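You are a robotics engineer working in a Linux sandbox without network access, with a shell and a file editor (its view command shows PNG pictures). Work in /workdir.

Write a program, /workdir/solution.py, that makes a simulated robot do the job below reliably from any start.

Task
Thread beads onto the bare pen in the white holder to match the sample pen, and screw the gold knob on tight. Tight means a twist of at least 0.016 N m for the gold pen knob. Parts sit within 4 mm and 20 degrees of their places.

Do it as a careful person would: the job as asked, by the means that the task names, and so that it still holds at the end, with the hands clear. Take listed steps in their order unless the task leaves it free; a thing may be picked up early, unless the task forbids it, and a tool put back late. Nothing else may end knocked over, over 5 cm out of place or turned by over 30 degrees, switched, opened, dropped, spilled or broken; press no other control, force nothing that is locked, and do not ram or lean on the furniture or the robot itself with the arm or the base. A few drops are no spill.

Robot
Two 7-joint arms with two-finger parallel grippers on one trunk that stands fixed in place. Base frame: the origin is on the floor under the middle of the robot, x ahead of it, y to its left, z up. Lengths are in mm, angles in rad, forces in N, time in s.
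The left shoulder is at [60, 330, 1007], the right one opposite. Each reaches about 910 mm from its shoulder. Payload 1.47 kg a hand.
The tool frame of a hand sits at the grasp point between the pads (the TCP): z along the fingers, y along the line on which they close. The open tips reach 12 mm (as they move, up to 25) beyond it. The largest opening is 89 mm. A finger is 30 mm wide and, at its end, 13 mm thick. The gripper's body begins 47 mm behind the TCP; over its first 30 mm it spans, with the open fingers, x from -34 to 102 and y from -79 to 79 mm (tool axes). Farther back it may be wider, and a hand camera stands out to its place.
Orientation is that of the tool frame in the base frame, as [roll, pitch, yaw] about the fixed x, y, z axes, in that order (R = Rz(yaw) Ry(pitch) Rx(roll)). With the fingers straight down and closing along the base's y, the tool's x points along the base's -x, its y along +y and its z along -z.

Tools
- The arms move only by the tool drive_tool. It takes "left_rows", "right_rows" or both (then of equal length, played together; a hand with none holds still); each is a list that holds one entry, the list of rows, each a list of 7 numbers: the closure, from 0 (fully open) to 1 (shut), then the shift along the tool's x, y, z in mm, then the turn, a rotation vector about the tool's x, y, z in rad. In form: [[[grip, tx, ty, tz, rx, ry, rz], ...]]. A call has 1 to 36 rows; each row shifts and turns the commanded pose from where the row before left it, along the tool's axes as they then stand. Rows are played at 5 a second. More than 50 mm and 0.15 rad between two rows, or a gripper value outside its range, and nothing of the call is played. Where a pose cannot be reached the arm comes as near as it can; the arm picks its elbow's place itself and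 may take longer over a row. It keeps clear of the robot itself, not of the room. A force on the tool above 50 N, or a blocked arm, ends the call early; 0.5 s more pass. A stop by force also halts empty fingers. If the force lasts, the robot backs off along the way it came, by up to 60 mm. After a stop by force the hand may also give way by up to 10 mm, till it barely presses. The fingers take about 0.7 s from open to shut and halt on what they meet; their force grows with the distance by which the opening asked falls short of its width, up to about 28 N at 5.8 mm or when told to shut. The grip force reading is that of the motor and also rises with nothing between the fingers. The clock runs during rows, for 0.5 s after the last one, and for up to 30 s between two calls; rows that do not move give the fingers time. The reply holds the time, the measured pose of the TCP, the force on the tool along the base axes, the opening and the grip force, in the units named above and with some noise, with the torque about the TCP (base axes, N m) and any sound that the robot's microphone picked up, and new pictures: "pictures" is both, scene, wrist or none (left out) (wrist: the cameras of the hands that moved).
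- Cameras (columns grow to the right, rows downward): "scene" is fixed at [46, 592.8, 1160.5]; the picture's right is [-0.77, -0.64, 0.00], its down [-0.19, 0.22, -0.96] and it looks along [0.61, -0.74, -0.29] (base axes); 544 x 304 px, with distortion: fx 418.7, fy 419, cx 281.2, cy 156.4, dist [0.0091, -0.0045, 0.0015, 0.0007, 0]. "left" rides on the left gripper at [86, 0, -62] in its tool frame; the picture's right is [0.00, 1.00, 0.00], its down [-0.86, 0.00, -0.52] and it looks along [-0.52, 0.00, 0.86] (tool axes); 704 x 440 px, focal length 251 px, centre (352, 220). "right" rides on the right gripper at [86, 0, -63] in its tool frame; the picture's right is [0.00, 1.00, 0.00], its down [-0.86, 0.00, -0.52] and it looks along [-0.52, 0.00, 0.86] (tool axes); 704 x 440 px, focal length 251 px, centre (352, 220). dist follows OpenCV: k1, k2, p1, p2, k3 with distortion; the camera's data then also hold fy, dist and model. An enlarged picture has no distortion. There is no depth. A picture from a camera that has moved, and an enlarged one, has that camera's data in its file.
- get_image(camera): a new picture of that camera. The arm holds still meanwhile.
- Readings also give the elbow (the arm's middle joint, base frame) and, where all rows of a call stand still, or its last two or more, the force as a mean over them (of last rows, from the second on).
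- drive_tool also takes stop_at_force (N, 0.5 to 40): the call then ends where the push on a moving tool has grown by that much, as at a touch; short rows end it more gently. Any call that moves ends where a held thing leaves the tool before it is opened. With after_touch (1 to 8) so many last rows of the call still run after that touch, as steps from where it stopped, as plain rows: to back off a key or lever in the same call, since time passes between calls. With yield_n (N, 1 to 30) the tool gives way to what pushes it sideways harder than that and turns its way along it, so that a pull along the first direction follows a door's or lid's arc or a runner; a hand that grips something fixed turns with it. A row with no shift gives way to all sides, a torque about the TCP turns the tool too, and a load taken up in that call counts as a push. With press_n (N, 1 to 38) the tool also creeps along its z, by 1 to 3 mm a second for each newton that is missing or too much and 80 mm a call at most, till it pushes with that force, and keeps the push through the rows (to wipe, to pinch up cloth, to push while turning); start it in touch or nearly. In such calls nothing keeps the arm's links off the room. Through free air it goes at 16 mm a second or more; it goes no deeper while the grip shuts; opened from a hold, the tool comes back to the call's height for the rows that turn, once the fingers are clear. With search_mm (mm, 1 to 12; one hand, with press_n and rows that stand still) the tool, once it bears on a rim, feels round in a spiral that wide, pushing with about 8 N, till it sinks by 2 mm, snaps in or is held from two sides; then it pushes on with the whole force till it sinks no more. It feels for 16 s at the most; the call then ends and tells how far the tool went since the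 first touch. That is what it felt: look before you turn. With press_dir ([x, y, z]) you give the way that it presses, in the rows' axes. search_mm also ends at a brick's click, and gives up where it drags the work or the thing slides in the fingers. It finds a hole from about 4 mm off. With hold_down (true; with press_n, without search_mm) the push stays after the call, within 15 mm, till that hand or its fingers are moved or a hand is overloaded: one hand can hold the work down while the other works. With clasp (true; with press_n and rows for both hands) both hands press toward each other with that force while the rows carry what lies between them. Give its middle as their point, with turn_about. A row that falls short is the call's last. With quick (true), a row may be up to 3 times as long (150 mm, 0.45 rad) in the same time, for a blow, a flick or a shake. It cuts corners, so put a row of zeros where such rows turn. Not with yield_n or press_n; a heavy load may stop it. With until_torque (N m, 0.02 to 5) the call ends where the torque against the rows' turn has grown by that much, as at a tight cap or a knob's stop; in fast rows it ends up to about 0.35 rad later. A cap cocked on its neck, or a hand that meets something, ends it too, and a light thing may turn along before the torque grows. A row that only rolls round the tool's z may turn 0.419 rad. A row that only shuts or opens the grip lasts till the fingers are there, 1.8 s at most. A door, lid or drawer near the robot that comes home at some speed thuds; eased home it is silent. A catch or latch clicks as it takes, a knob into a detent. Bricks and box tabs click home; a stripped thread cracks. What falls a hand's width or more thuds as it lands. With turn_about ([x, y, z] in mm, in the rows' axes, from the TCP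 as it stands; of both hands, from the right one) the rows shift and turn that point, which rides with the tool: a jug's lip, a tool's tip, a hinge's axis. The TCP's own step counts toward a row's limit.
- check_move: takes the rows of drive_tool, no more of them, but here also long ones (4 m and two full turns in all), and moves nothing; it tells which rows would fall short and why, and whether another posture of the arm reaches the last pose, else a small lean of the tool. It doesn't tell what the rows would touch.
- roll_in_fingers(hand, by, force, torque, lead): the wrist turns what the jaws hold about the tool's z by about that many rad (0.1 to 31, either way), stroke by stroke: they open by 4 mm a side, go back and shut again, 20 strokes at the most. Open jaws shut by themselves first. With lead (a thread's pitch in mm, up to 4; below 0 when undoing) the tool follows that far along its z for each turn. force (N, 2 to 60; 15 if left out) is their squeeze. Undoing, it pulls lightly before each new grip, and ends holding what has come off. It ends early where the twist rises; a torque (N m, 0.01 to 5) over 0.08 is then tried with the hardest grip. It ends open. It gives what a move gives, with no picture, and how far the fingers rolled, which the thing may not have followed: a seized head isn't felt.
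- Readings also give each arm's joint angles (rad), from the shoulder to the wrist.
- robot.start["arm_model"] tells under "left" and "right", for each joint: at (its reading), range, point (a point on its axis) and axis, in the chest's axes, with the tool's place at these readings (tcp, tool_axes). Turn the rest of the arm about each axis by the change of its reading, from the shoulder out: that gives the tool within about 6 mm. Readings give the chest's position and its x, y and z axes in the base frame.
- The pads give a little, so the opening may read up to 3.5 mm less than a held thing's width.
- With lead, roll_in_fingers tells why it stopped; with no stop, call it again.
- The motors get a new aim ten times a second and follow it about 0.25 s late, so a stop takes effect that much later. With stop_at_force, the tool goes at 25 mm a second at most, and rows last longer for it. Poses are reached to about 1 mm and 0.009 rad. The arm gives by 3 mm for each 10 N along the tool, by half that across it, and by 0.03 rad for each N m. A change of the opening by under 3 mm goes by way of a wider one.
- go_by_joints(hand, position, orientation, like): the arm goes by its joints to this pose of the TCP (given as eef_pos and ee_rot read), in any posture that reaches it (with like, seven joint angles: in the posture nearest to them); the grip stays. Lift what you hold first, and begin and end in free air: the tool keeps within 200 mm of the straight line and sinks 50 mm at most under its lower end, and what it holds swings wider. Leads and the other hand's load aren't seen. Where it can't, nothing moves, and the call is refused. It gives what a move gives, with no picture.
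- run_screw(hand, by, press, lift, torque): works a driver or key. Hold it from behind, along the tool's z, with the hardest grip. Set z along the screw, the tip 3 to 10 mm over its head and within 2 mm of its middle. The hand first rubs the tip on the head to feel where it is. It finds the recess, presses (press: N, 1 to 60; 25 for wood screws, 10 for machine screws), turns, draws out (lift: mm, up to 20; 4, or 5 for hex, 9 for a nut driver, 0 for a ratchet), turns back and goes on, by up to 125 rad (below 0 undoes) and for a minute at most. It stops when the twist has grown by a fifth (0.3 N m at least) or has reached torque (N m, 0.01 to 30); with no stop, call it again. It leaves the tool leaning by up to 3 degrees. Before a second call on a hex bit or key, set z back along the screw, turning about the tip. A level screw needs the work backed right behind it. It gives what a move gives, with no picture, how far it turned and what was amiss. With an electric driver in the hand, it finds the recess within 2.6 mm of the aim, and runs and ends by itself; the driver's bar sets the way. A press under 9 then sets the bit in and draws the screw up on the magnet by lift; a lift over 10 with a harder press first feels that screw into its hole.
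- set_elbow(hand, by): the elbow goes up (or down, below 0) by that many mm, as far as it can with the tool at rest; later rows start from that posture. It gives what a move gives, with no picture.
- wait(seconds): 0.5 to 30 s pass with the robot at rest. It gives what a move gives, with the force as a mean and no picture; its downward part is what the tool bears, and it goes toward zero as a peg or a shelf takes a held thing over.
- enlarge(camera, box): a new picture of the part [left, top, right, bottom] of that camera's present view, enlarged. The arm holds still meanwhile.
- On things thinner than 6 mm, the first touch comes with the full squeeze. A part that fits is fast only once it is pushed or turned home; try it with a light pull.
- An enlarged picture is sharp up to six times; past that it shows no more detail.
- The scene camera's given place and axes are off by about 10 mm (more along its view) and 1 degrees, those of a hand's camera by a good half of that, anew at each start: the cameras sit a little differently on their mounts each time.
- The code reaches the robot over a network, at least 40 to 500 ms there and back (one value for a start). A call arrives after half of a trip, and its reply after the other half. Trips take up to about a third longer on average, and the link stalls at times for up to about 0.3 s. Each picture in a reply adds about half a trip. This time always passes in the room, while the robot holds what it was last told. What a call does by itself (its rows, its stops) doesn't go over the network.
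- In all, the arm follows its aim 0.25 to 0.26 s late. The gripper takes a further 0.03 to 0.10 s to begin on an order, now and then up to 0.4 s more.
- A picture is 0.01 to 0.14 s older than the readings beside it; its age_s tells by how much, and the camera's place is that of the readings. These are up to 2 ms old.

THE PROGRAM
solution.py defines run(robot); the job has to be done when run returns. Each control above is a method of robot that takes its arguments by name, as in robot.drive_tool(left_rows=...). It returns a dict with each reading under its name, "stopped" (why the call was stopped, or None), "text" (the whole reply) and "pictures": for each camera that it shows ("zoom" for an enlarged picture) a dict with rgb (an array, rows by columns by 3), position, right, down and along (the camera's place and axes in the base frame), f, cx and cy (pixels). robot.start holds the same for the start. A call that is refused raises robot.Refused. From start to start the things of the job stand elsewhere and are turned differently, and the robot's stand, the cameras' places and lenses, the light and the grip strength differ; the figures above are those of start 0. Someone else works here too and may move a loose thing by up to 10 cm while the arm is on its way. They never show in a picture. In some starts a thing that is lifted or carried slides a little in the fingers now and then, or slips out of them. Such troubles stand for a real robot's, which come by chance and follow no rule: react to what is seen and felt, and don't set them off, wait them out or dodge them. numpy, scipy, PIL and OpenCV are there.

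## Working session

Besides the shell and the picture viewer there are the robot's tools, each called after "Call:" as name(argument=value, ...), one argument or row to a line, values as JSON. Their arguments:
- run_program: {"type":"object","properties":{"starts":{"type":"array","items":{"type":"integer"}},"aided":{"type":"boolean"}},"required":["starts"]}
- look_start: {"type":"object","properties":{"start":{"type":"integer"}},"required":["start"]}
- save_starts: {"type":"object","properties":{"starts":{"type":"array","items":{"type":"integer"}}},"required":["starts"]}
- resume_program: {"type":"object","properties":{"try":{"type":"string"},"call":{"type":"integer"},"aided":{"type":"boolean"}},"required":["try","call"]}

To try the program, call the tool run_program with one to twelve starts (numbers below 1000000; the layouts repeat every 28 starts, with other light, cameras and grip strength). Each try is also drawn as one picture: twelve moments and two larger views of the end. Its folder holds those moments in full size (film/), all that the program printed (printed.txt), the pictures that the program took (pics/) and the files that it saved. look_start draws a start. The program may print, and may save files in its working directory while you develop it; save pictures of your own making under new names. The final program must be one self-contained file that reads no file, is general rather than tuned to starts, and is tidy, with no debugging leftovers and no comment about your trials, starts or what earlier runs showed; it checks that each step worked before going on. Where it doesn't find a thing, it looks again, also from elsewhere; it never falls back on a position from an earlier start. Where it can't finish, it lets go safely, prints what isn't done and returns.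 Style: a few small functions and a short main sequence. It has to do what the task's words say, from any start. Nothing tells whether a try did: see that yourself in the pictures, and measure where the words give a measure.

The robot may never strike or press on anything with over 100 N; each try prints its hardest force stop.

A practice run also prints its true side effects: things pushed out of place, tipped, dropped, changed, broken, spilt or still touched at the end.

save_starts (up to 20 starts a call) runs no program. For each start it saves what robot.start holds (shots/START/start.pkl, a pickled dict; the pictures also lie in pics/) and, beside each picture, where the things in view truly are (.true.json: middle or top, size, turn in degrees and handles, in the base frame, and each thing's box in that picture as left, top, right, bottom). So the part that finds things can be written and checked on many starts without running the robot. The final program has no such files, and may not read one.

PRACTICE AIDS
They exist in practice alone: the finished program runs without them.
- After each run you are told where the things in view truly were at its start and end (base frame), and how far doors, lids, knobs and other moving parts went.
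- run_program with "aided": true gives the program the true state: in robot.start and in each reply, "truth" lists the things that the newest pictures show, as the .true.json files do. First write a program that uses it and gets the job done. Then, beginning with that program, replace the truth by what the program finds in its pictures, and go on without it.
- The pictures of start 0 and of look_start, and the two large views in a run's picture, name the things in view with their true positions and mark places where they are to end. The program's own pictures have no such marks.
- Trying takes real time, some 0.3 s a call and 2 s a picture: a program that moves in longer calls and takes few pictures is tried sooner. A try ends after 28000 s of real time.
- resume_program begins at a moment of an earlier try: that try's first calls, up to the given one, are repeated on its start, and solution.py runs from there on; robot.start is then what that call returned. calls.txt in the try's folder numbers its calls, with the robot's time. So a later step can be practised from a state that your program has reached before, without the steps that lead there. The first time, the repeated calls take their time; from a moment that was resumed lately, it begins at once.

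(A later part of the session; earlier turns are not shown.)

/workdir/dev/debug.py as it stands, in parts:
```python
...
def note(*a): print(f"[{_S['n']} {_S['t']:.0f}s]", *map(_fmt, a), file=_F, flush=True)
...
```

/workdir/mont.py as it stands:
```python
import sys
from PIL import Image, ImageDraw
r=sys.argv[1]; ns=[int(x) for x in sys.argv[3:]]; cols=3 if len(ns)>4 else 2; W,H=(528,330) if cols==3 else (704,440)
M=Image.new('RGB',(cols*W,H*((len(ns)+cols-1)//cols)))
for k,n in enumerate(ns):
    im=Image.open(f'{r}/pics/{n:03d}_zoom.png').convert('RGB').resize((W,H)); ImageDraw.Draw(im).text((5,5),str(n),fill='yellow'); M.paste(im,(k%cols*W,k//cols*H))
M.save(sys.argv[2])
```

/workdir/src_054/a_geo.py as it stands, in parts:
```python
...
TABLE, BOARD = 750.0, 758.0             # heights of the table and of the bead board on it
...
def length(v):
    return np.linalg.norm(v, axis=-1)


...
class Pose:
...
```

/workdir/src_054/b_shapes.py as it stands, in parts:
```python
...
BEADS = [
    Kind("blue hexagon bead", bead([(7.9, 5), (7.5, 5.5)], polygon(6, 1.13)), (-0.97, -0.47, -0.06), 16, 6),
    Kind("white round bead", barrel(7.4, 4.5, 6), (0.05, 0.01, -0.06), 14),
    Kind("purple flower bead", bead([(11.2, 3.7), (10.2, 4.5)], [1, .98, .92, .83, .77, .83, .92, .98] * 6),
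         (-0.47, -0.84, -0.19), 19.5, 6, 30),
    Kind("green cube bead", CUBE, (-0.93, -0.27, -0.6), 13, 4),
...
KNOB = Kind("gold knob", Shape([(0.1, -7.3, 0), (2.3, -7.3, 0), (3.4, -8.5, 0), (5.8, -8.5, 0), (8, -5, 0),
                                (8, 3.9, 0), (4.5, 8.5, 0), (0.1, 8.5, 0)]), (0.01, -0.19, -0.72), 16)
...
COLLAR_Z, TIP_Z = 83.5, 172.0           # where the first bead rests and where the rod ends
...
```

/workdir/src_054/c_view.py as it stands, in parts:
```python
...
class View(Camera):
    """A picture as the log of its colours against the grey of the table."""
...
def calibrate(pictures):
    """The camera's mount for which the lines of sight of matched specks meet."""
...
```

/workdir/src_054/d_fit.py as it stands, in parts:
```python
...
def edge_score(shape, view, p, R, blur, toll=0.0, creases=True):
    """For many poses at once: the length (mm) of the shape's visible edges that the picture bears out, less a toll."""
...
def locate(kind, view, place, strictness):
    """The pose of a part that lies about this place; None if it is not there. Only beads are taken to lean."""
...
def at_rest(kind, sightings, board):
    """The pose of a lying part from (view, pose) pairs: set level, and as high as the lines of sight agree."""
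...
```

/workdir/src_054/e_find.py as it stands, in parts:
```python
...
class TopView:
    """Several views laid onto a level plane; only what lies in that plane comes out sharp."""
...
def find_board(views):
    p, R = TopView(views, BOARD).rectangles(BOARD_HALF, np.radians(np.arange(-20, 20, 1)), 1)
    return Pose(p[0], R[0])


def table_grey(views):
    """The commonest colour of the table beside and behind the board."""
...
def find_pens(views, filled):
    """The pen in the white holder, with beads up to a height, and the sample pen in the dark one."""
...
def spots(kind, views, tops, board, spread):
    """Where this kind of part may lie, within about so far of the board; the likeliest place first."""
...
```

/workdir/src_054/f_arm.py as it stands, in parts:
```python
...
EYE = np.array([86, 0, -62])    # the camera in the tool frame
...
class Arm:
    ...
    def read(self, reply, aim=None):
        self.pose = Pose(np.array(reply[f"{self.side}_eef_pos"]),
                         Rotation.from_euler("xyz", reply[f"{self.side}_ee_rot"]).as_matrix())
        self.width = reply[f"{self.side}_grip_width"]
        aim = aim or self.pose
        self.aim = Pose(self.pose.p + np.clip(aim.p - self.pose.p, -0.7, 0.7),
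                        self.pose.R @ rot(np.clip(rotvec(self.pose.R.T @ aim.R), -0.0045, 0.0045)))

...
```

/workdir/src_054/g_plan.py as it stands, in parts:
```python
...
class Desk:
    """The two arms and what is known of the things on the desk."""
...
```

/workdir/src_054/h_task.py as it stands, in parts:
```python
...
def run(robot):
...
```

View /workdir/runs/055_start403/film.png

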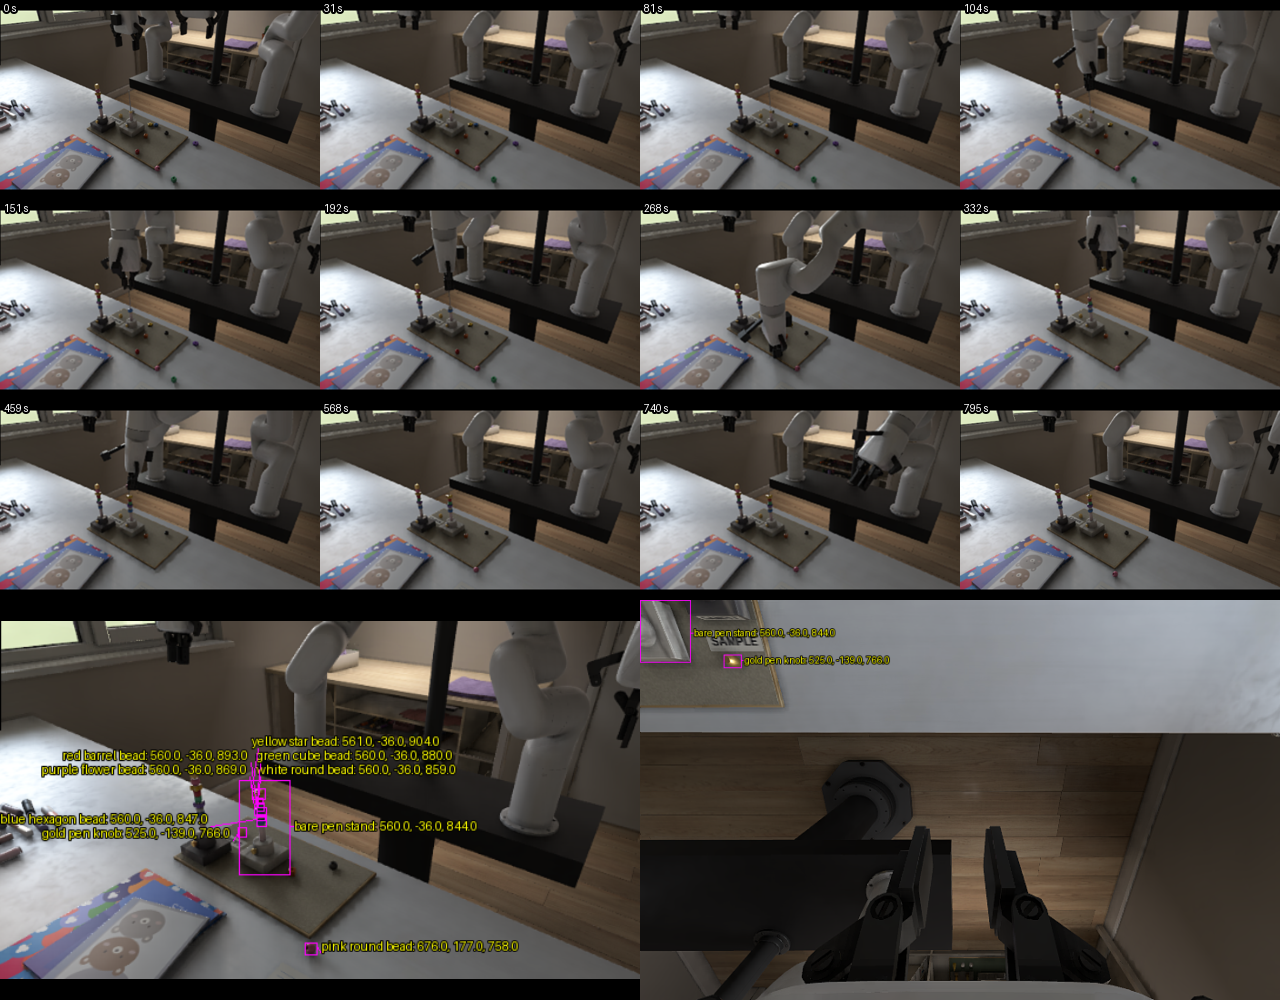

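```bash
cd /workdir && cat t58.py; wc -l runs/055_start403/calls.txt; python3 t58.py runs/055_start403 240 580 | cut -c1-150 | head -380
```

```text
import sys,glob,json,re,numpy as np
r=sys.argv[1]
calls=[l.split() for l in open(r+'/calls.txt') if l[0].isdigit()]
ns=sorted(int(f.split('/')[-1].split('_')[0]) for f in glob.glob(r+'/pics/*_zoom.png'))
en=[i for i,c in enumerate(calls) if c[-1]=='enlarge']
lo,hi=int(sys.argv[2]),int(sys.argv[3]); last=0
print(len(ns),len(en))
for n,i in zip(ns,en):
    if lo<=i+1<=hi:
        j=json.load(open(f'{r}/pics/{n:03d}_zoom.json'))
        seq=''.join({'drive_tool':'d','go_by_joints':'g','wait':'w','enlarge':'e'}.get(c[-1],'?') for c in calls[last:i])
        print('call',i+1,calls[i][1],'s pic',n,seq,'f',round(j['f']),np.round(j['position']),np.round(j['along'],2))
    last=i+1
580 runs/055_start403/calls.txt
115 115
call 245 350.6 s pic 280 dddddgwd f 627 [ 431. -260. 1126.] [ 0.16  0.28 -0.95]
call 250 356.9 s pic 285 dgwd f 1511 [ 508.   80. 1121.] [ 0.06  0.03 -1.  ]
call 257 368.1 s pic 292 dgwgwd f 1511 [606.  75. 852.] [ 0.43  0.74 -0.52]
call 265 380.3 s pic 301 ddddgwd f 1511 [ 607.   -6. 1063.] [-0.21  0.17 -0.96]
call 267 381.6 s pic 303 d f 1511 [ 542.  -82. 1060.] [-0.22  0.18 -0.96]
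call 269 383.6 s pic 305 d f 1254 [ 601.  -72. 1044.] [-0.21  0.17 -0.96]
call 281 402.1 s pic 318 dgwdddddgwd f 1511 [ 509.  252. 1121.] [ 0.06 -0.03 -1.  ]
call 286 409.7 s pic 323 dgwd f 1511 [657.  80. 881.] [ 0.03  0.66 -0.75]
call 291 417.6 s pic 329 dgwd f 1511 [593.  97. 874.] [ 0.5   0.53 -0.68]
call 299 432.1 s pic 337 ddddgwd f 1511 [ 615.  -12. 1055.] [-0.28  0.23 -0.93]
call 301 433.5 s pic 339 d f 1511 [ 550.  -89. 1055.] [-0.28  0.23 -0.93]
call 303 435.5 s pic 342 d f 1254 [ 608.  -72. 1036.] [-0.28  0.23 -0.93]
call 311 443.8 s pic 350 ddddgwd f 1511 [ 615.  -11. 1055.] [-0.28  0.23 -0.93]
call 313 445.2 s pic 352 d f 1511 [ 551.  -89. 1055.] [-0.28  0.23 -0.93]
call 315 447.1 s pic 354 d f 1254 [ 608.  -74. 1037.] [-0.28  0.23 -0.93]
call 323 455.7 s pic 362 ddddgwd f 1511 [ 613.  -11. 1056.] [-0.28  0.23 -0.93]
call 325 457.0 s pic 364 d f 1511 [ 549.  -89. 1056.] [-0.28  0.23 -0.93]
call 327 459.1 s pic 367 d f 1254 [ 609.  -72. 1038.] [-0.28  0.23 -0.93]
call 335 466.9 s pic 375 ddddgwd f 1511 [ 614.  -14. 1055.] [-0.28  0.23 -0.93]
call 337 468.2 s pic 377 d f 1511 [ 548.  -89. 1057.] [-0.28  0.23 -0.93]
call 339 470.3 s pic 379 d f 1254 [ 609.  -74. 1036.] [-0.28  0.23 -0.93]
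call 347 478.5 s pic 387 ddddgwd f 1511 [ 613.  -13. 1055.] [-0.28  0.23 -0.93]
call 349 479.8 s pic 389 d f 1511 [ 547.  -85. 1054.] [-0.28  0.23 -0.93]
call 351 481.9 s pic 391 d f 1254 [ 609.  -76. 1038.] [-0.28  0.23 -0.93]
call 366 505.8 s pic 407 ddddgwdddddgwd f 1511 [ 492.  171. 1121.] [ 0.07 -0.   -1.  ]
call 373 519.5 s pic 415 dgwgwd f 1511 [668. 176. 939.] [ 0.21  0.13 -0.97]
call 381 533.3 s pic 423 ddddgwd f 1511 [ 554.   16. 1074.] [-0.09 -0.05 -0.99]
call 383 534.7 s pic 425 d f 1511 [ 600.  -68. 1077.] [-0.09 -0.05 -0.99]
call 385 536.8 s pic 427 d f 1254 [ 605.   -9. 1061.] [-0.09 -0.05 -0.99]
call 390 543.2 s pic 433 dgwd f 1511 [ 591.   40. 1038.] [-0.45 -0.28 -0.85]
call 392 544.5 s pic 435 d f 1511 [ 637.  -50. 1042.] [-0.45 -0.28 -0.85]
call 394 546.3 s pic 437 d f 1254 [ 646.   14. 1031.] [-0.45 -0.28 -0.85]
call 406 563.5 s pic 449 dgwdddddgwd f 1511 [ 513.   84. 1121.] [ 0.06  0.03 -1.  ]
call 413 574.8 s pic 457 dgwgwd f 1511 [594.  96. 872.] [ 0.5   0.53 -0.68]
call 422 588.5 s pic 466 dddddgwd f 1511 [5.950e+02 1.000e+00 1.073e+03] [-0.08  0.07 -0.99]
call 424 590.5 s pic 468 d f 1511 [ 530.  -77. 1075.] [-0.08  0.07 -0.99]
call 426 593.3 s pic 470 d f 1254 [ 590.  -61. 1051.] [-0.08  0.07 -0.99]
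call 434 601.8 s pic 479 ddddgwd f 1511 [ 595.    2. 1074.] [-0.08  0.07 -0.99]
call 436 603.1 s pic 481 d f 1511 [ 532.  -75. 1074.] [-0.08  0.07 -0.99]
call 438 605.1 s pic 483 d f 1254 [ 592.  -61. 1052.] [-0.08  0.07 -0.99]
call 446 613.4 s pic 491 ddddgwd f 1511 [ 595.    0. 1076.] [-0.08  0.07 -0.99]
call 448 615.5 s pic 493 d f 1511 [ 533.  -72. 1072.] [-0.08  0.07 -0.99]
call 450 617.6 s pic 495 d f 1254 [ 590.  -60. 1052.] [-0.08  0.07 -0.99]
call 462 636.8 s pic 508 dgwdddddgwd f 1511 [ 516.  252. 1122.] [ 0.06 -0.04 -1.  ]
call 467 645.3 s pic 513 dgwd f 1511 [706. 173. 933.] [-0.02 -0.   -1.  ]
call 472 653.7 s pic 518 dgwd f 1511 [682. 253. 900.] [-0.05 -0.47 -0.88]
call 480 666.7 s pic 527 ddddgwd f 1511 [ 606.   -9. 1075.] [-0.08  0.07 -0.99]
call 482 668.0 s pic 529 d f 1511 [ 541.  -86. 1075.] [-0.08  0.07 -0.99]
call 484 670.1 s pic 531 d f 1254 [ 601.  -69. 1062.] [-0.08  0.07 -0.99]
call 492 678.1 s pic 539 ddddgwd f 1511 [ 607.   -8. 1075.] [-0.08  0.07 -0.99]
call 494 680.2 s pic 541 d f 1511 [ 543.  -84. 1074.] [-0.08  0.07 -0.99]
call 496 683.0 s pic 543 d f 1254 [ 601.  -69. 1061.] [-0.08  0.07 -0.99]
call 504 691.2 s pic 551 ddddgwd f 1511 [ 607.   -8. 1073.] [-0.08  0.07 -0.99]
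call 506 692.5 s pic 553 d f 1511 [ 542.  -84. 1074.] [-0.08  0.07 -0.99]
call 508 694.4 s pic 555 d f 1254 [ 602.  -68. 1060.] [-0.08  0.07 -0.99]
call 516 702.5 s pic 564 ddddgwd f 1511 [ 608.   -8. 1073.] [-0.08  0.07 -0.99]
call 518 703.7 s pic 566 d f 1511 [ 542.  -85. 1074.] [-0.08  0.07 -0.99]
call 520 705.7 s pic 568 d f 1254 [ 600.  -69. 1060.] [-0.08  0.07 -0.99]
call 528 713.9 s pic 576 ddddgwd f 1511 [ 607.   -9. 1074.] [-0.08  0.07 -0.99]
call 530 715.1 s pic 578 d f 1511 [ 543.  -83. 1076.] [-0.08  0.07 -0.99]
call 532 717.1 s pic 580 d f 1254 [ 602.  -68. 1060.] [-0.08  0.07 -0.99]
call 548 741.9 s pic 597 ddddgwddddddgwd f 1511 [ 518.  252. 1121.] [ 0.06 -0.04 -1.  ]
call 553 749.3 s pic 602 dgwd f 1511 [661. 163. 938.] [ 0.   -0.25 -0.97]
call 558 759.5 s pic 607 dgwd f 1511 [695. 172. 936.] [ 0.06  0.07 -1.  ]
call 566 771.8 s pic 615 ddddgwd f 1511 [ 631.  -27. 1056.] [-0.27  0.23 -0.93]
call 568 773.9 s pic 617 d f 1511 [ 564. -104. 1056.] [-0.27  0.23 -0.93]
call 570 776.6 s pic 619 d f 1254 [ 623.  -89. 1044.] [-0.27  0.23 -0.93]
```

```bash
cd /workdir && python3 mont.py runs/055_start403 m1.png 318 323 329 342 354 367 407 415 427 437 449 457 && python3 mont.py runs/055_start403 m2.png 470 483 495 508 513 518 531 543 597 602 607 619
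```

```text
(no output)
```

View /workdir/m1.png

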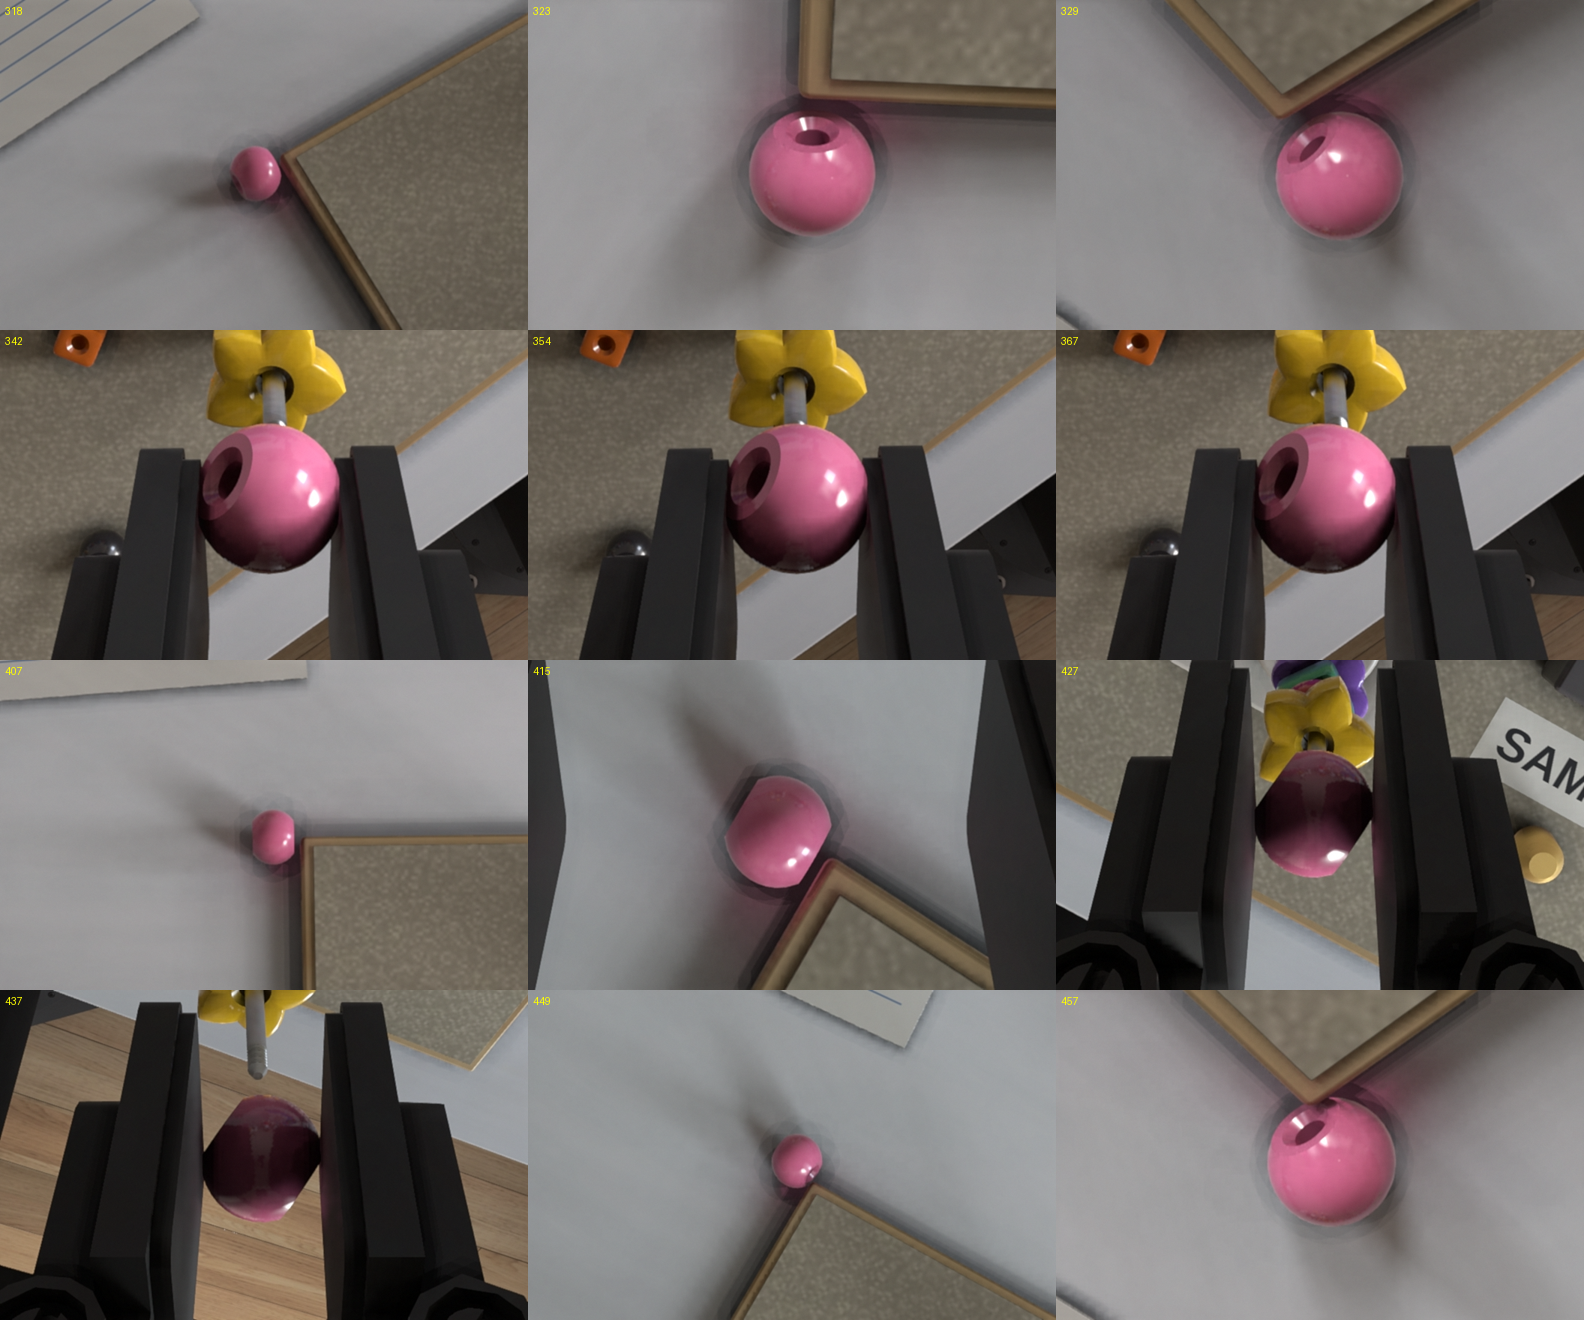

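View /workdir/m2.png

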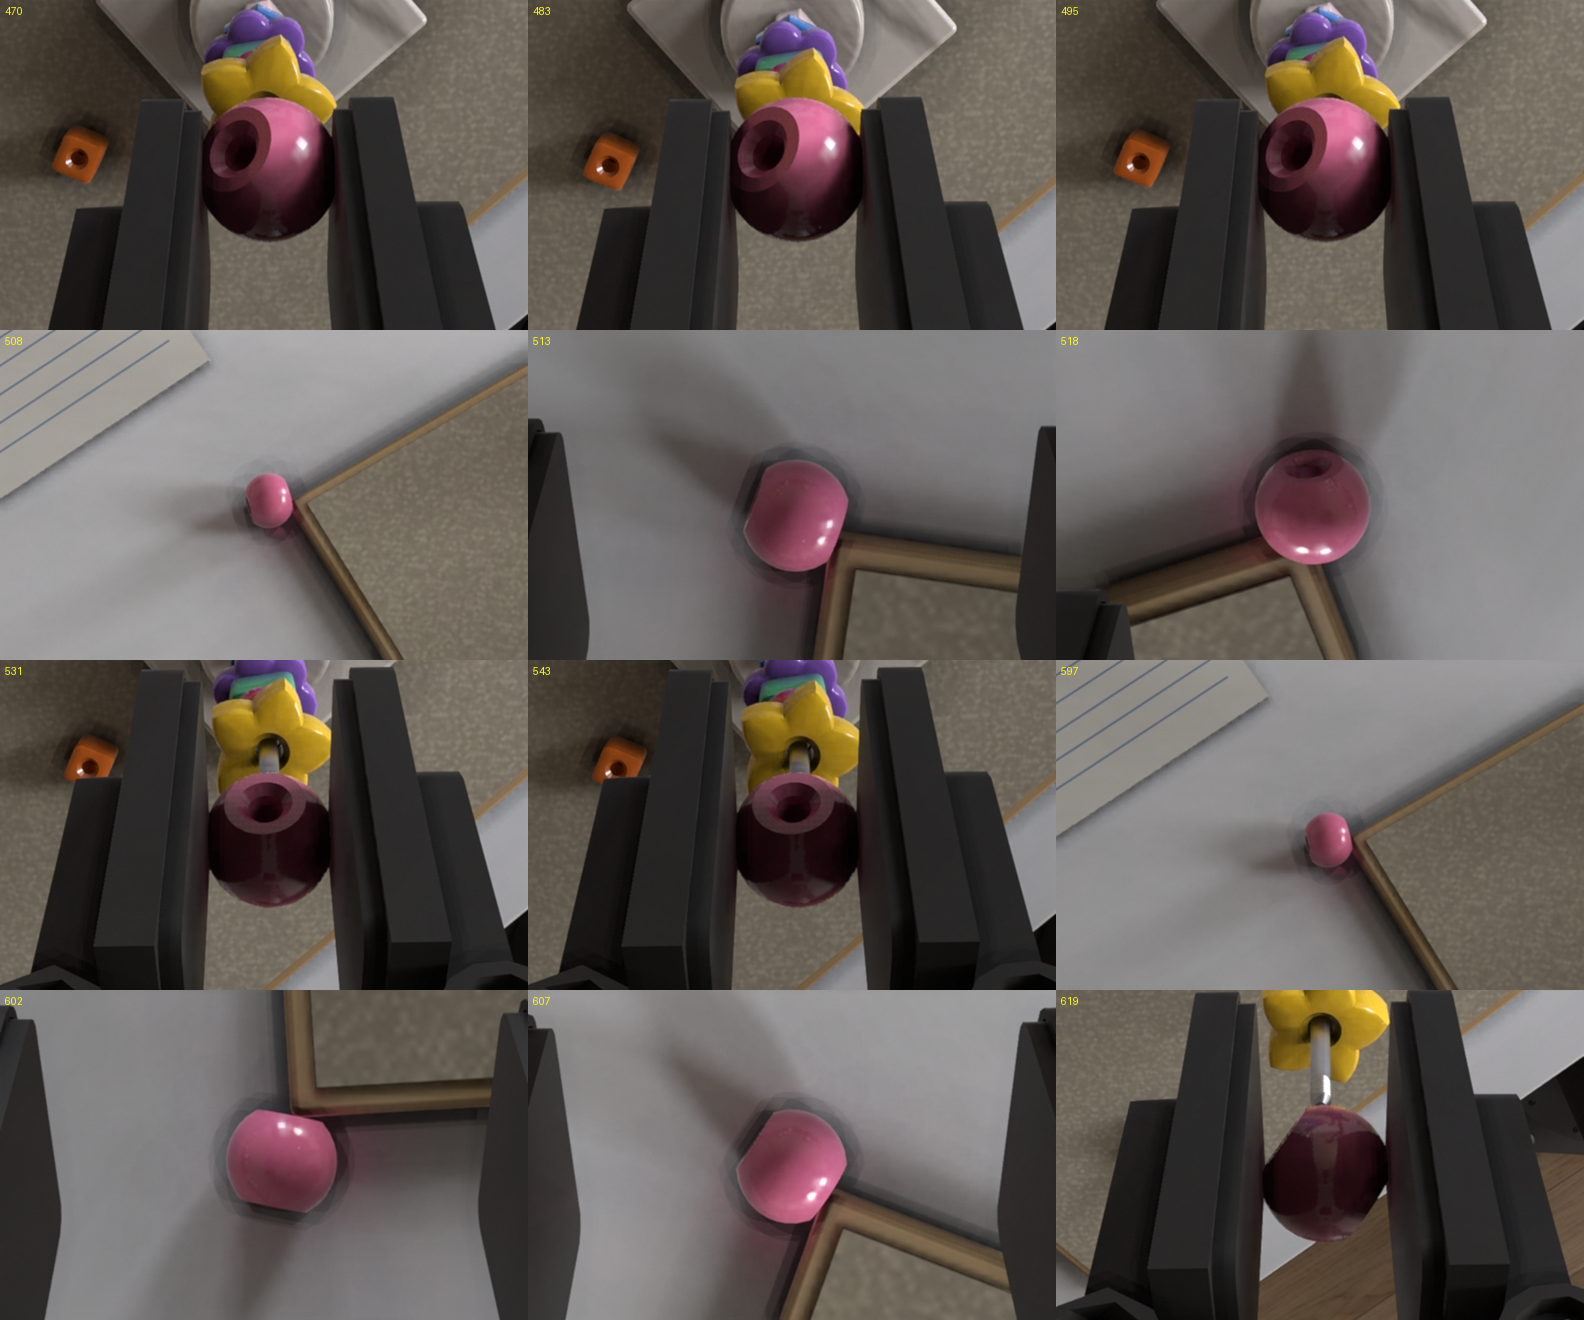

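```bash
cd /workdir && ls && ls src && cat mk.sh && cat t57.py | head -60; cat runs/055_start403/pics/318_zoom.json; sed -n 1,40p runs/055_start403/calls.txt | head -50
```

```text
__pycache__
cache
cal.py
cal2.py
cal3.py
cand.py
dev
dl.py
ev.py
fin.sh
final_a.py
final_b.py
final_c.py
final_d.py
final_e.py
g.py
kin.py
lg.py
m1.png
m2.png
mem.txt
mk.sh
mont.py
o0.txt
o1.txt
o7.txt
pics
rl.py
runs
shots
solution.py
src
src_022
src_023
src_027
src_032
src_038
src_042
src_043
src_047
src_049
src_052
src_054
start0
t1.py
t10.py
t11.py
t12.py
t13.py
t14.py
t15.py
t16.py
t17.py
t18.py
t19.py
t2.py
t20.py
t21.py
t22.py
t23.py
t24.py
t25.py
t26.py
t27.py
t28.py
t29.py
t3.py
t30.py
t31.py
t32.py
t4.py
t40.py
t41.py
t42.py
t43.py
t44.py
t45.py
t46.py
t47.py
t48.py
t49.py
t5.py
t50.py
t51.py
t52.py
t53.py
t54.py
t55.py
t56.py
t57.py
t58.py
t59.py
t6.py
t60.py
t61.py
t62.py
t7.py
t8.py
t9.py
tab.py
z1.py
z10.py
z11.py
z12.py
z13.py
z14.py
z15.py
z16.py
z17.py
z18.py
z2.py
z3.py
z4.py
z5.py
z6.py
z7.py
z8.py
z9.py
a_geo.py
b_shapes.py
c_view.py
d_fit.py
e_find.py
f_arm.py
g_plan.py
h_task.py
cat src/*.py dev/debug.py $1 > solution.py; python -m py_compile solution.py
import glob, json, sys, time, tracemalloc, numpy as np
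from PIL import Image
exec(open('cand.py').read())
d='runs/051_start260/pics/'
def pic(n,cam='zoom'):
    f=d+f'{n:03d}_{cam}'; j=json.load(open(f+'.json')); j['rgb']=np.array(Image.open(f+'.png').convert('RGB')); return j
ns=sorted(int(f.split('/')[-1].split('_')[0]) for f in glob.glob(d+'*_zoom.png'))
tracemalloc.start()
def M(name,f,*a):
    tracemalloc.reset_peak(); b=tracemalloc.get_traced_memory()[0]; t=time.time(); r=f(*a); print(f'{name:16s} base {b/1e6:5.0f} extra {(tracemalloc.get_traced_memory()[1]-b)/1e6:5.0f} MB {time.time()-t:.1f}s',flush=True); return r
views=[]
for k in (ns[:5],ns[5:10]):
    ps=[pic(n) for n in k]; m=M('calibrate',calibrate,ps); g=M('grey',table_grey,[View(p,m) for p in ps]); views+=[View(p,m,g) for p in ps]
board=M('board',find_board,views)
pen,smp=M('pens',find_pens,views,COLLAR_Z)
M('topwide',lambda: [TopView(views,s+7,280) for s in (TABLE,BOARD)])
tops=M('tops',lambda: [TopView(views,s+7,0) for s in (TABLE,BOARD)])
sp={kind:M('spots',spots,kind,views,tops,board,220) for kind in BEADS+[KNOB]}
class Rb:
    start={f'{s}_{k}':v for s in('left','right') for k,v in (('eef_pos',[375,111,1083]),('ee_rot',[3.14,0,3.14]),('grip_width',88))}
desk=Desk(Rb); desk.board,desk.pen,desk.sample,desk.spots=board,pen,smp,sp
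v=View(pic(ns[12]),m,g)
for kind in (BEADS[1],BEADS[2],BEADS[4],KNOB):
    part=Pose(sp[kind][0])
    M('locate',locate,kind,v,part.p,1)
    M('at_rest',at_rest,kind,[(v,part),(views[0],part)],board)
    M('follow',follow,kind,v,part)
    M('plan_grasp',plan_grasp,desk,kind,part,[])
    M('plan_drag',plan_drag,desk,kind,part)
M('rod_tip',rod_tip,[v,views[0]],pen)
M('track',track,pen,[v,views[0]])
M('strokes',plan_strokes,desk,Pose(pen.at(KNOB_Z)))
{"position": [509.0, 252.4, 1120.9], "right": [-0.4986, -0.8668, -0.0011], "down": [-0.8647, 0.4975, -0.0696], "along": [0.0609, -0.0338, -0.9976], "f": 1511.2, "cx": 367.0, "cy": 824.7, "age_s": 0.048}1 3.6 s go_by_joints
2 4.7 s wait
3 8.9 s go_by_joints
4 10.0 s wait
5 10.1 s enlarge
6 13.6 s go_by_joints
7 14.7 s wait
8 14.7 s enlarge
9 16.5 s go_by_joints
10 17.5 s wait
11 17.6 s enlarge
12 20.6 s go_by_joints
13 21.7 s wait
14 21.8 s enlarge
15 23.6 s go_by_joints
16 24.6 s wait
17 24.7 s enlarge
18 31.4 s go_by_joints
19 32.4 s wait
20 35.6 s go_by_joints
21 36.7 s wait
22 36.8 s enlarge
23 40.3 s go_by_joints
24 41.4 s wait
25 41.4 s enlarge
26 43.3 s go_by_joints
27 44.4 s wait
28 44.4 s enlarge
29 47.5 s go_by_joints
30 48.5 s wait
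31 48.6 s enlarge
32 50.4 s go_by_joints
33 51.5 s wait
34 51.5 s enlarge
35 69.8 s go_by_joints
36 70.8 s wait
37 71.6 s drive_tool
38 71.7 s enlarge
39 72.5 s drive_tool
40 74.5 s go_by_joints
```

```bash
cd /workdir && cat > rp.py <<'EOF'
import glob, json, sys, time, pickle, os, numpy as np
from PIL import Image
np.set_printoptions(precision=2, suppress=True, linewidth=150)
exec(''.join(l for f in sorted(glob.glob('src/*.py')) for l in open(f) if 'note(' not in l))
def load(run):
    global d, ns, MG, desk, board, views
    d=run+'/pics/'
    ns=sorted(int(f.split('/')[-1].split('_')[0]) for f in glob.glob(d+'*_zoom.png'))
    c='cache/rp_'+run.split('/')[-1]+'.pkl'
    if os.path.exists(c): MG,b,pe,sm,sp=pickle.load(open(c,'rb'))
    else:
        MG=[];views=[]
        for k in (ns[:5],ns[5:10]):
            ps=[pic(n) for n in k]; m=calibrate(ps); g=table_grey([View(p,m) for p in ps]); views+=[View(p,m,g) for p in ps]; MG.append((m,g))
        b=find_board(views); pe,sm=find_pens(views,COLLAR_Z)
        tops=[TopView(views,s+7,0) for s in (TABLE,BOARD)]
        sp={k.name:spots(k,views,tops,b,220) for k in BEADS+[KNOB]}
        b,pe,sm=[(q.p,q.R) for q in (b,pe,sm)]
        pickle.dump((MG,b,pe,sm,sp),open(c,'wb'))
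    class Rb:
        start={f'{s}_{k}':v for s in('left','right') for k,v in (('eef_pos',[375,111,1083]),('ee_rot',[3.14,0,3.14]),('grip_width',88))}
    desk=Desk(Rb); desk.board,desk.pen,desk.sample=[Pose(*q) for q in (b,pe,sm)]; desk.spots={k:sp[k.name] for k in BEADS+[KNOB]}
    board=desk.board
def pic(n,cam='zoom'):
    f=d+f'{n:03d}_{cam}'; j=json.load(open(f+'.json')); j['rgb']=np.array(Image.open(f+'.png').convert('RGB')); return j
def V(n,arm): return View(pic(n),*MG[arm])
def hand(n,arm):
    j=pic(n); A=np.array([j['right'],j['down'],j['along']]).T
    T=np.array([[0,1,0],[-0.857,0,-0.515],[-0.515,0,0.857]]).T
    R=A@T.T; return Pose(np.array(j['position'])-R@EYE,R)
EOF
cat > t63.py <<'EOF'
exec(open('rp.py').read())
load('runs/055_start403')
k=BEADS[6]; place=np.array([655,168,758.])
for seq in ([(318,0),(323,1),(329,1)],[(407,0),(415,0)],[(449,1),(457,1)],[(508,0),(513,1),(518,1)],[(597,0),(602,0),(607,1)]):
  for rep in range(2):
    S=[]
    for n,a in seq:
        best_=None
        for a in (0,1):
            v=V(n,a); po=locate(k,v,place,0.7)
            if po is None: continue
            s=edge_score(k.shape,v,po.p[None],po.R[None],1)[0]; dist=length(po.p[:2]-place[:2])
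            if best_ is None or dist<best_[0]: best_=(dist,a,v,po,s)
        _,a,v,po,s=best_
        S.append((v,po)); part=at_rest(k,S,board)
        print(n,a,'seen',po.p,po.axis,round(s,1),'rest',part.p,part.axis)
    print()
EOF
python3 t63.py
```

```text
318 0 seen [659.19 170.13 757.61] [ 0.04 -0.55 -0.84] 44.4 rest [658.73 170.38 758.7 ] [-0.06  0.56  0.83]
323 1 seen [657.8  167.23 758.42] [ 0.03 -1.    0.02] 47.5 rest [657.8  167.25 758.4 ] [-0.03  1.    0.  ]
329 1 seen [655.95 168.39 758.21] [-0.03  1.   -0.03] 45.5 rest [655.85 168.28 758.4 ] [ 0.05 -1.   -0.  ]

318 0 seen [659.09 170.12 757.83] [ 0.05 -0.56 -0.83] 44.5 rest [658.72 170.32 758.7 ] [ 0.05 -0.56 -0.83]
323 1 seen [657.75 167.45 758.08] [-0.03  1.   -0.02] 47.4 rest [657.74 167.02 758.7 ] [ 0.05 -0.56 -0.83]
329 1 seen [655.98 168.39 758.27] [-0.01  1.   -0.02] 45.7 rest [655.92 168.33 758.38] [-0.07  1.    0.  ]

407 0 seen [660.2  168.3  757.74] [ 0.59  0.39 -0.7 ] 38.9 rest [659.77 168.31 758.63] [-0.58 -0.39  0.71]
415 1 seen [658.36 169.26 758.47] [-0.35 -0.2   0.92] 35.6 rest [658.36 169.26 758.5 ] [-0.33 -0.22  0.92]

407 0 seen [660.18 168.31 757.7 ] [ 0.59  0.4  -0.7 ] 38.9 rest [659.74 168.31 758.62] [-0.58 -0.4   0.71]
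415 1 seen [658.32 169.29 758.  ] [ 0.35  0.2  -0.92] 35.6 rest [658.34 169.3  758.5 ] [-0.33 -0.22  0.92]

449 1 seen [661.24 166.93 757.7 ] [ 0.52  0.55 -0.65] 44.0 rest [660.88 166.72 758.6 ] [-0.53 -0.56  0.63]
457 1 seen [659.68 165.23 758.29] [-0.18 -0.98  0.02] 44.7 rest [659.63 165.18 758.37] [-0.18 -0.98  0.  ]

449 1 seen [661.33 166.93 757.55] [ 0.52  0.55 -0.65] 44.0 rest [660.9  166.68 758.6 ] [ 0.52  0.56 -0.65]
457 1 seen [659.81 165.32 758.14] [-0.18 -0.98  0.01] 44.5 rest [659.67 165.18 758.37] [-0.18 -0.98  0.  ]

508 0 seen [663.62 166.65 757.93] [-0.18 -0.97 -0.14] 41.5 rest [663.43 166.75 758.38] [-0.18 -0.98 -0.  ]
513 1 seen [662.91 165.86 757.88] [-0.11 -0.93  0.36] 34.3 rest [663.06 165.89 758.56] [0.06 0.43 0.9 ]
518 0 seen [663.65 167.86 758.29] [-0.49 -0.27 -0.83] 43.7 rest [663.68 168.   758.54] [-0.03 -0.42 -0.91]

508 0 seen [663.72 166.55 757.71] [0.18 0.97 0.14] 41.6 rest [663.44 166.71 758.37] [0.18 0.98 0.  ]
513 1 seen [663.04 165.92 758.32] [ 0.12  0.93 -0.35] 34.5 rest [663.1  165.93 758.58] [0.04 0.44 0.9 ]
518 0 seen [663.68 168.06 758.59] [-0.49 -0.27 -0.83] 43.9 rest [663.68 168.05 758.57] [0.05 0.44 0.9 ]

597 0 seen [662.76 166.18 757.46] [-0.   -0.52 -0.86] 40.3 rest [662.26 166.47 758.68] [-0.01 -0.52 -0.86]
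602 1 seen [660.77 167.04 758.1 ] [ 0.23  0.97 -0.05] 34.4 rest [660.77 167.04 758.57] [-0.39 -0.2   0.9 ]
607 1 seen [661.54 165.79 757.8 ] [0.24 0.97 0.  ] 33.7 rest [661.64 165.8  758.38] [-0.23 -0.97  0.  ]

597 0 seen [662.73 166.24 757.62] [ 0.01 -0.51 -0.86] 40.3 rest [662.3  166.49 758.68] [-0.   -0.52 -0.86]
602 1 seen [660.79 167.02 758.38] [-0.23 -0.97  0.05] 34.6 rest [660.79 167.02 758.57] [-0.05  0.43  0.9 ]
607 1 seen [661.59 165.84 758.17] [0.24 0.97 0.  ] 34.0 rest [661.63 165.84 758.38] [ 0.23  0.97 -0.  ]
```

```bash
cd /workdir && cat dev/debug.py | head -70; grep -n "note(" src/*.py | cut -c1-220; sed -n 1,40p runs/054_start336/debug.txt | cut -c1-220; ls runs | wc -l; ls runs/*/debug.txt | wc -l; nproc; du -sh runs; df -h . | tail -1
```

```text
# ======== development hooks
import pickle, time, traceback
np.set_printoptions(precision=2, suppress=True, linewidth=200)
_LOG, _F, _S = [], open('debug.txt', 'w'), dict(t=0, truth={}, n=0)
def _fmt(x): return f'{x:.2f}' if isinstance(x, float) else str(x)
def note(*a): print(f"[{_S['n']} {_S['t']:.0f}s]", *map(_fmt, a), file=_F, flush=True)
class _Robot:
    def __init__(s, r): s.r, s.start, s.Refused = r, r.start, r.Refused
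    def __getattr__(s, name):
        def call(**k):
            try: r = getattr(s.r, name)(**k)
            except s.Refused as e: note('REFUSED', name, str(e)[:200], k if name == 'go_by_joints' else ''); raise
            _S['n'] += 1; _S['t'] = r.get('time_s', _S['t'])
            for t in r.get('truth') or []:
                if 'size' in t: _S['truth'][t['name']] = t
            extra = [l for l in r['text'].split('\n') if any(w in l for w in ('sound', 'heard', 'short', 'microphone'))]
            if name == 'drive_tool':
                side = 'left' if 'left_rows' in k else 'right'; _S['last'] = r
                if r['stopped']: note('   stopped', str(r['stopped'])[:70], np.array(r[side + '_force']), np.array(r[side + '_moment']))
            if extra: note('   text', extra)
            for side in ('left', 'right'):
                q = r.get(side + '_joint angles')
                if q:
                    odd = abs(q[4]) > 1.5 or q[5] < -0.3 or abs(q[2]) > 1.0
                    if odd and name in ('drive_tool', 'go_by_joints') and q != _S.get('q' + side) and (k.get('hand') == side or side + '_rows' in k) and not k.get('quick') and length(np.array(q) - _S.get('q' + side, 0)) > 0.25: note('   posture', side, np.array(q), 'z', r[side + '_eef_pos'][2]); _S['q' + side] = q
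            return r
        return call
def _keep(v): return dict(png=v.png, eye=v.eye, axes=v.axes, f=v.f, centre=v.centre, grey=v.grey, n=v.n)
_vi = View.__init__
def _init(s, picture, mount=np.zeros(6), grey=np.zeros(3)):
    _vi(s, picture, mount, grey); s.grey = grey; s.n = _S['n']; s.rgb = picture['rgb']
View.__init__ = _init
View.png = property(lambda s: cv2.imencode('.png', s.rgb)[1])
def _plain(x):
    if isinstance(x, View): return _keep(x)
    if isinstance(x, Pose): return ('pose', x.p, x.R)
    if isinstance(x, Kind): return x.name
    if isinstance(x, (list, tuple)): return [_plain(y) for y in x]
    return x
def _show(x):
    if isinstance(x, Pose): return f'{x.p} ax{x.axis}'
    if isinstance(x, (list, tuple)): return ' '.join(_show(y) for y in x)
    if isinstance(x, Kind): return x.name[:3]
    return _fmt(x)
def _wrap(name, keep=True):
    f = globals()[name]
    def g(*a):
        r = f(*a); tr = ''
        key = 'bare pen stand' if name in ('rod_tip', 'track') else a[0].name.replace('gold', 'gold pen') if isinstance(a[0], Kind) else None
        if key in _S['truth']: t = _S['truth'][key]; tr = f"TRUE {t['centre']} tilt {t['tilt']}"
        if name == 'track' and r and tr:
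            k = _S['truth']['gold pen knob']; yaw = np.degrees(np.arctan2(r.R[1, 0], r.R[0, 0]))
            note('  track knob', r.at(KNOB_Z).round(1), 'err', (r.at(KNOB_Z) - k['centre']).round(1), 'tilt', float(np.degrees(np.arccos(min(1, r.axis[2])))), t['tilt'], 'yaw', t['yaw'], 'err', float((yaw - t['yaw'] + 45) % 90 - 45), 'kyaw', k['yaw'])
        else: note('  ' + name, '->', _show(r), tr)
        if keep: _LOG.append((name, _plain(a), _plain(r), _S['truth'].get(key)))
        return r
    globals()[name] = g
for _n in ('locate', 'follow', 'rod_tip', 'beads_on', 'track'): _wrap(_n)
for _n in ('at_rest', 'find_pens', 'find_board'): _wrap(_n, False)
_sw = Arm.set_width
def _set_width(s, w):
    _sw(s, w)
    if w < 16.1: note('   width', s.side, w, '->', s.width, _S['last'][s.side + '_gripper_force'], np.array(_S['last'][s.side + '_force']), 'at', s.pose.p)
Arm.set_width = _set_width
_pl = Arm.play
def _play(s, rows, goal, **k):
    ok = _pl(s, rows, goal, **k)
    if not ok and not _S['last']['stopped']: note('   OFF', s.side, s.pose.p - goal.p, float(angle_between(s.pose.R, goal.R)))
src/d_fit.py:64:    note('locate', kind.name, value / kind.shape.radius, colour, outline)
src/d_fit.py:109:    note('follow', kind.name, value, more - value, np.degrees(length(tilted.axis - level.axis)))
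src/d_fit.py:126:    note('rod_tip', value)
src/d_fit.py:149:    note('track', value / KNOB.shape.radius)
src/g_plan.py:140:    note('   cheapest', np.min(costs), which)
src/g_plan.py:165:    if len(p) and detour == DETOUR: which, i = np.unravel_index(np.argmin(totals), np.shape(totals)); note('plan', kind.name, which, 'cost', np.min(totals), 'tilt', tilt[i], 'hold', hold[i], 'held', R[i
src/g_plan.py:232:    note('strokes', cost, plan[0].side, plan[2], np.degrees(np.arccos(min(1, -plan[1].axis @ knob.axis))))
src/h_task.py:163:            note('held', held.p, held.axis, 'seen', seen.p, seen.axis)
src/h_task.py:164:            note('pad room', pad_room(desk, kind, seen.p, seen.axis))
src/h_task.py:199:        note('depth', (start.p - arm.pose.p) @ desk.pen.axis, depth)
src/h_task.py:225:        note('knob depth', (start.p - arm.pose.p) @ pen.axis)
src/h_task.py:229:        note('caught', caught, own_load)
src/h_task.py:292:        note('stroke', 'turned', turned, 'along', along, 'to_go', to_go, 'askew', askew, 'free', free, 'firm', stops, 'shift', length(shift))
[0 0s] SURVEY {'pens': True}
[17 31s]   find_board -> [663.5 -18.  758. ] ax[0. 0. 1.] 
[34 65s]   find_board -> [663.5 -19.5 758. ] ax[0. 0. 1.] 
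[34 65s]   find_board -> [663.5 -19.5 758. ] ax[0. 0. 1.] 
[34 65s]   find_pens -> [664.27 -39.97 757.58] ax[-0. -0.  1.] [ 719.57 -147.36  757.5 ] ax[ 0.01 -0.01  1.  ] 
[34 65s]   spots {'blu': [612.0, 132.0, 762.0], 'whi': [586.0, 36.0, 764.0], 'pur': [683.0, 251.0, 754.0], 'gre': [694.0, 209.0, 755.0], 'red': [745.0, -14.0, 764.0], 'yel': [569.0, -199.0, 758.0], 'pin': [623.0, 209.0, 
[38 87s]   beads_on -> blu whi pur gre red yel pin 
[43 95s] locate blue hexagon bead 11.30 0.92464167 5.17
[43 95s]   locate -> [613.6  131.89 761.25] ax[-0.06 -0.03  1.  ] 
[43 95s]   at_rest -> [612.67 131.4  763.5 ] ax[ 0.  0. -1.] 
[43 95s] plan blue hexagon bead 0 cost 8.84 tilt 20.00 hold 3.51 held [-11.     0.    21.49] roll -0.25
[43 95s]    cheapest 8.84 0
[50 112s] locate blue hexagon bead 10.07 0.8851437 3.97
[50 112s]   locate -> [611.57 132.04 763.17] ax[ 0.   -0.02  1.  ] 
[50 112s]   at_rest -> [611.67 131.97 763.5 ] ax[-0. -0.  1.] 
[50 112s] plan blue hexagon bead 0 cost 8.87 tilt 20.00 hold 3.51 held [-11.     0.    21.49] roll -0.26
[50 112s]    cheapest 8.87 0
[53 119s]    width left 11 -> 15.90 14.30 [ 0.2  0.2 -0.1] at [613.3 130.1 787.3]
[60 130s] rod_tip 5.41
[60 130s]   rod_tip -> [663.76 -39.76 930.72] 
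[62 133s] follow blue hexagon bead 22.78 7.45 3.64
[62 133s]   follow -> [664.6  -39.74 943.92] ax[-0.  0.  1.] 
[62 133s] held [-10.38  -0.    21.55] [ 0.34 -0.01 -0.94] seen [-10.19   0.74  22.87] [ 0.34 -0.01 -0.94]
[62 133s] pad room 81.36
[64 139s] depth 26.90 26.00
[71 149s]   beads_on -> blu 
[76 157s] locate white round bead 8.04 0.942301 4.00
[76 157s]   locate -> [586.66  36.88 763.94] ax[ 0.   -0.01 -1.  ] 
[76 157s]   at_rest -> [586.64  36.9  764.  ] ax[-0. -0. -1.] 
[76 157s] plan white round bead 1 cost 6.62 tilt 10.00 hold 3.94 held [-8.    0.   21.06] roll -0.00
[76 157s]    cheapest 6.62 1
[83 170s] locate white round bead 7.68 0.9011215 3.95
[83 170s]   locate -> [588.03  37.14 764.45] ax[ 0.01 -0.   -1.  ] 
[83 170s]   at_rest -> [587.86  37.   764.  ] ax[ 0. -0. -1.] 
[83 170s] plan white round bead 1 cost 6.83 tilt 10.00 hold 3.94 held [-8.   -0.   21.06] roll 0.05
[83 170s]    cheapest 6.83 1
[86 178s]    width right 9 -> 14.20 13.60 [ 1.  -1.4  2.1] at [591.1  39.3 785.2]
[87 181s]    stopped stopped in row 7 (right hand): the held thing left the tool; the comma [ 0.8 -1.1  2.4] [ 0.   -0.02 -0.01]
[95 193s] locate white round bead 6.82 0.92829496 4.08
[95 193s]   locate -> [586.08  37.4  764.22] ax[0.43 0.39 0.82] 
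267
161
2
13G	runs
/dev/vda        252G   15G   68G  18% /
```

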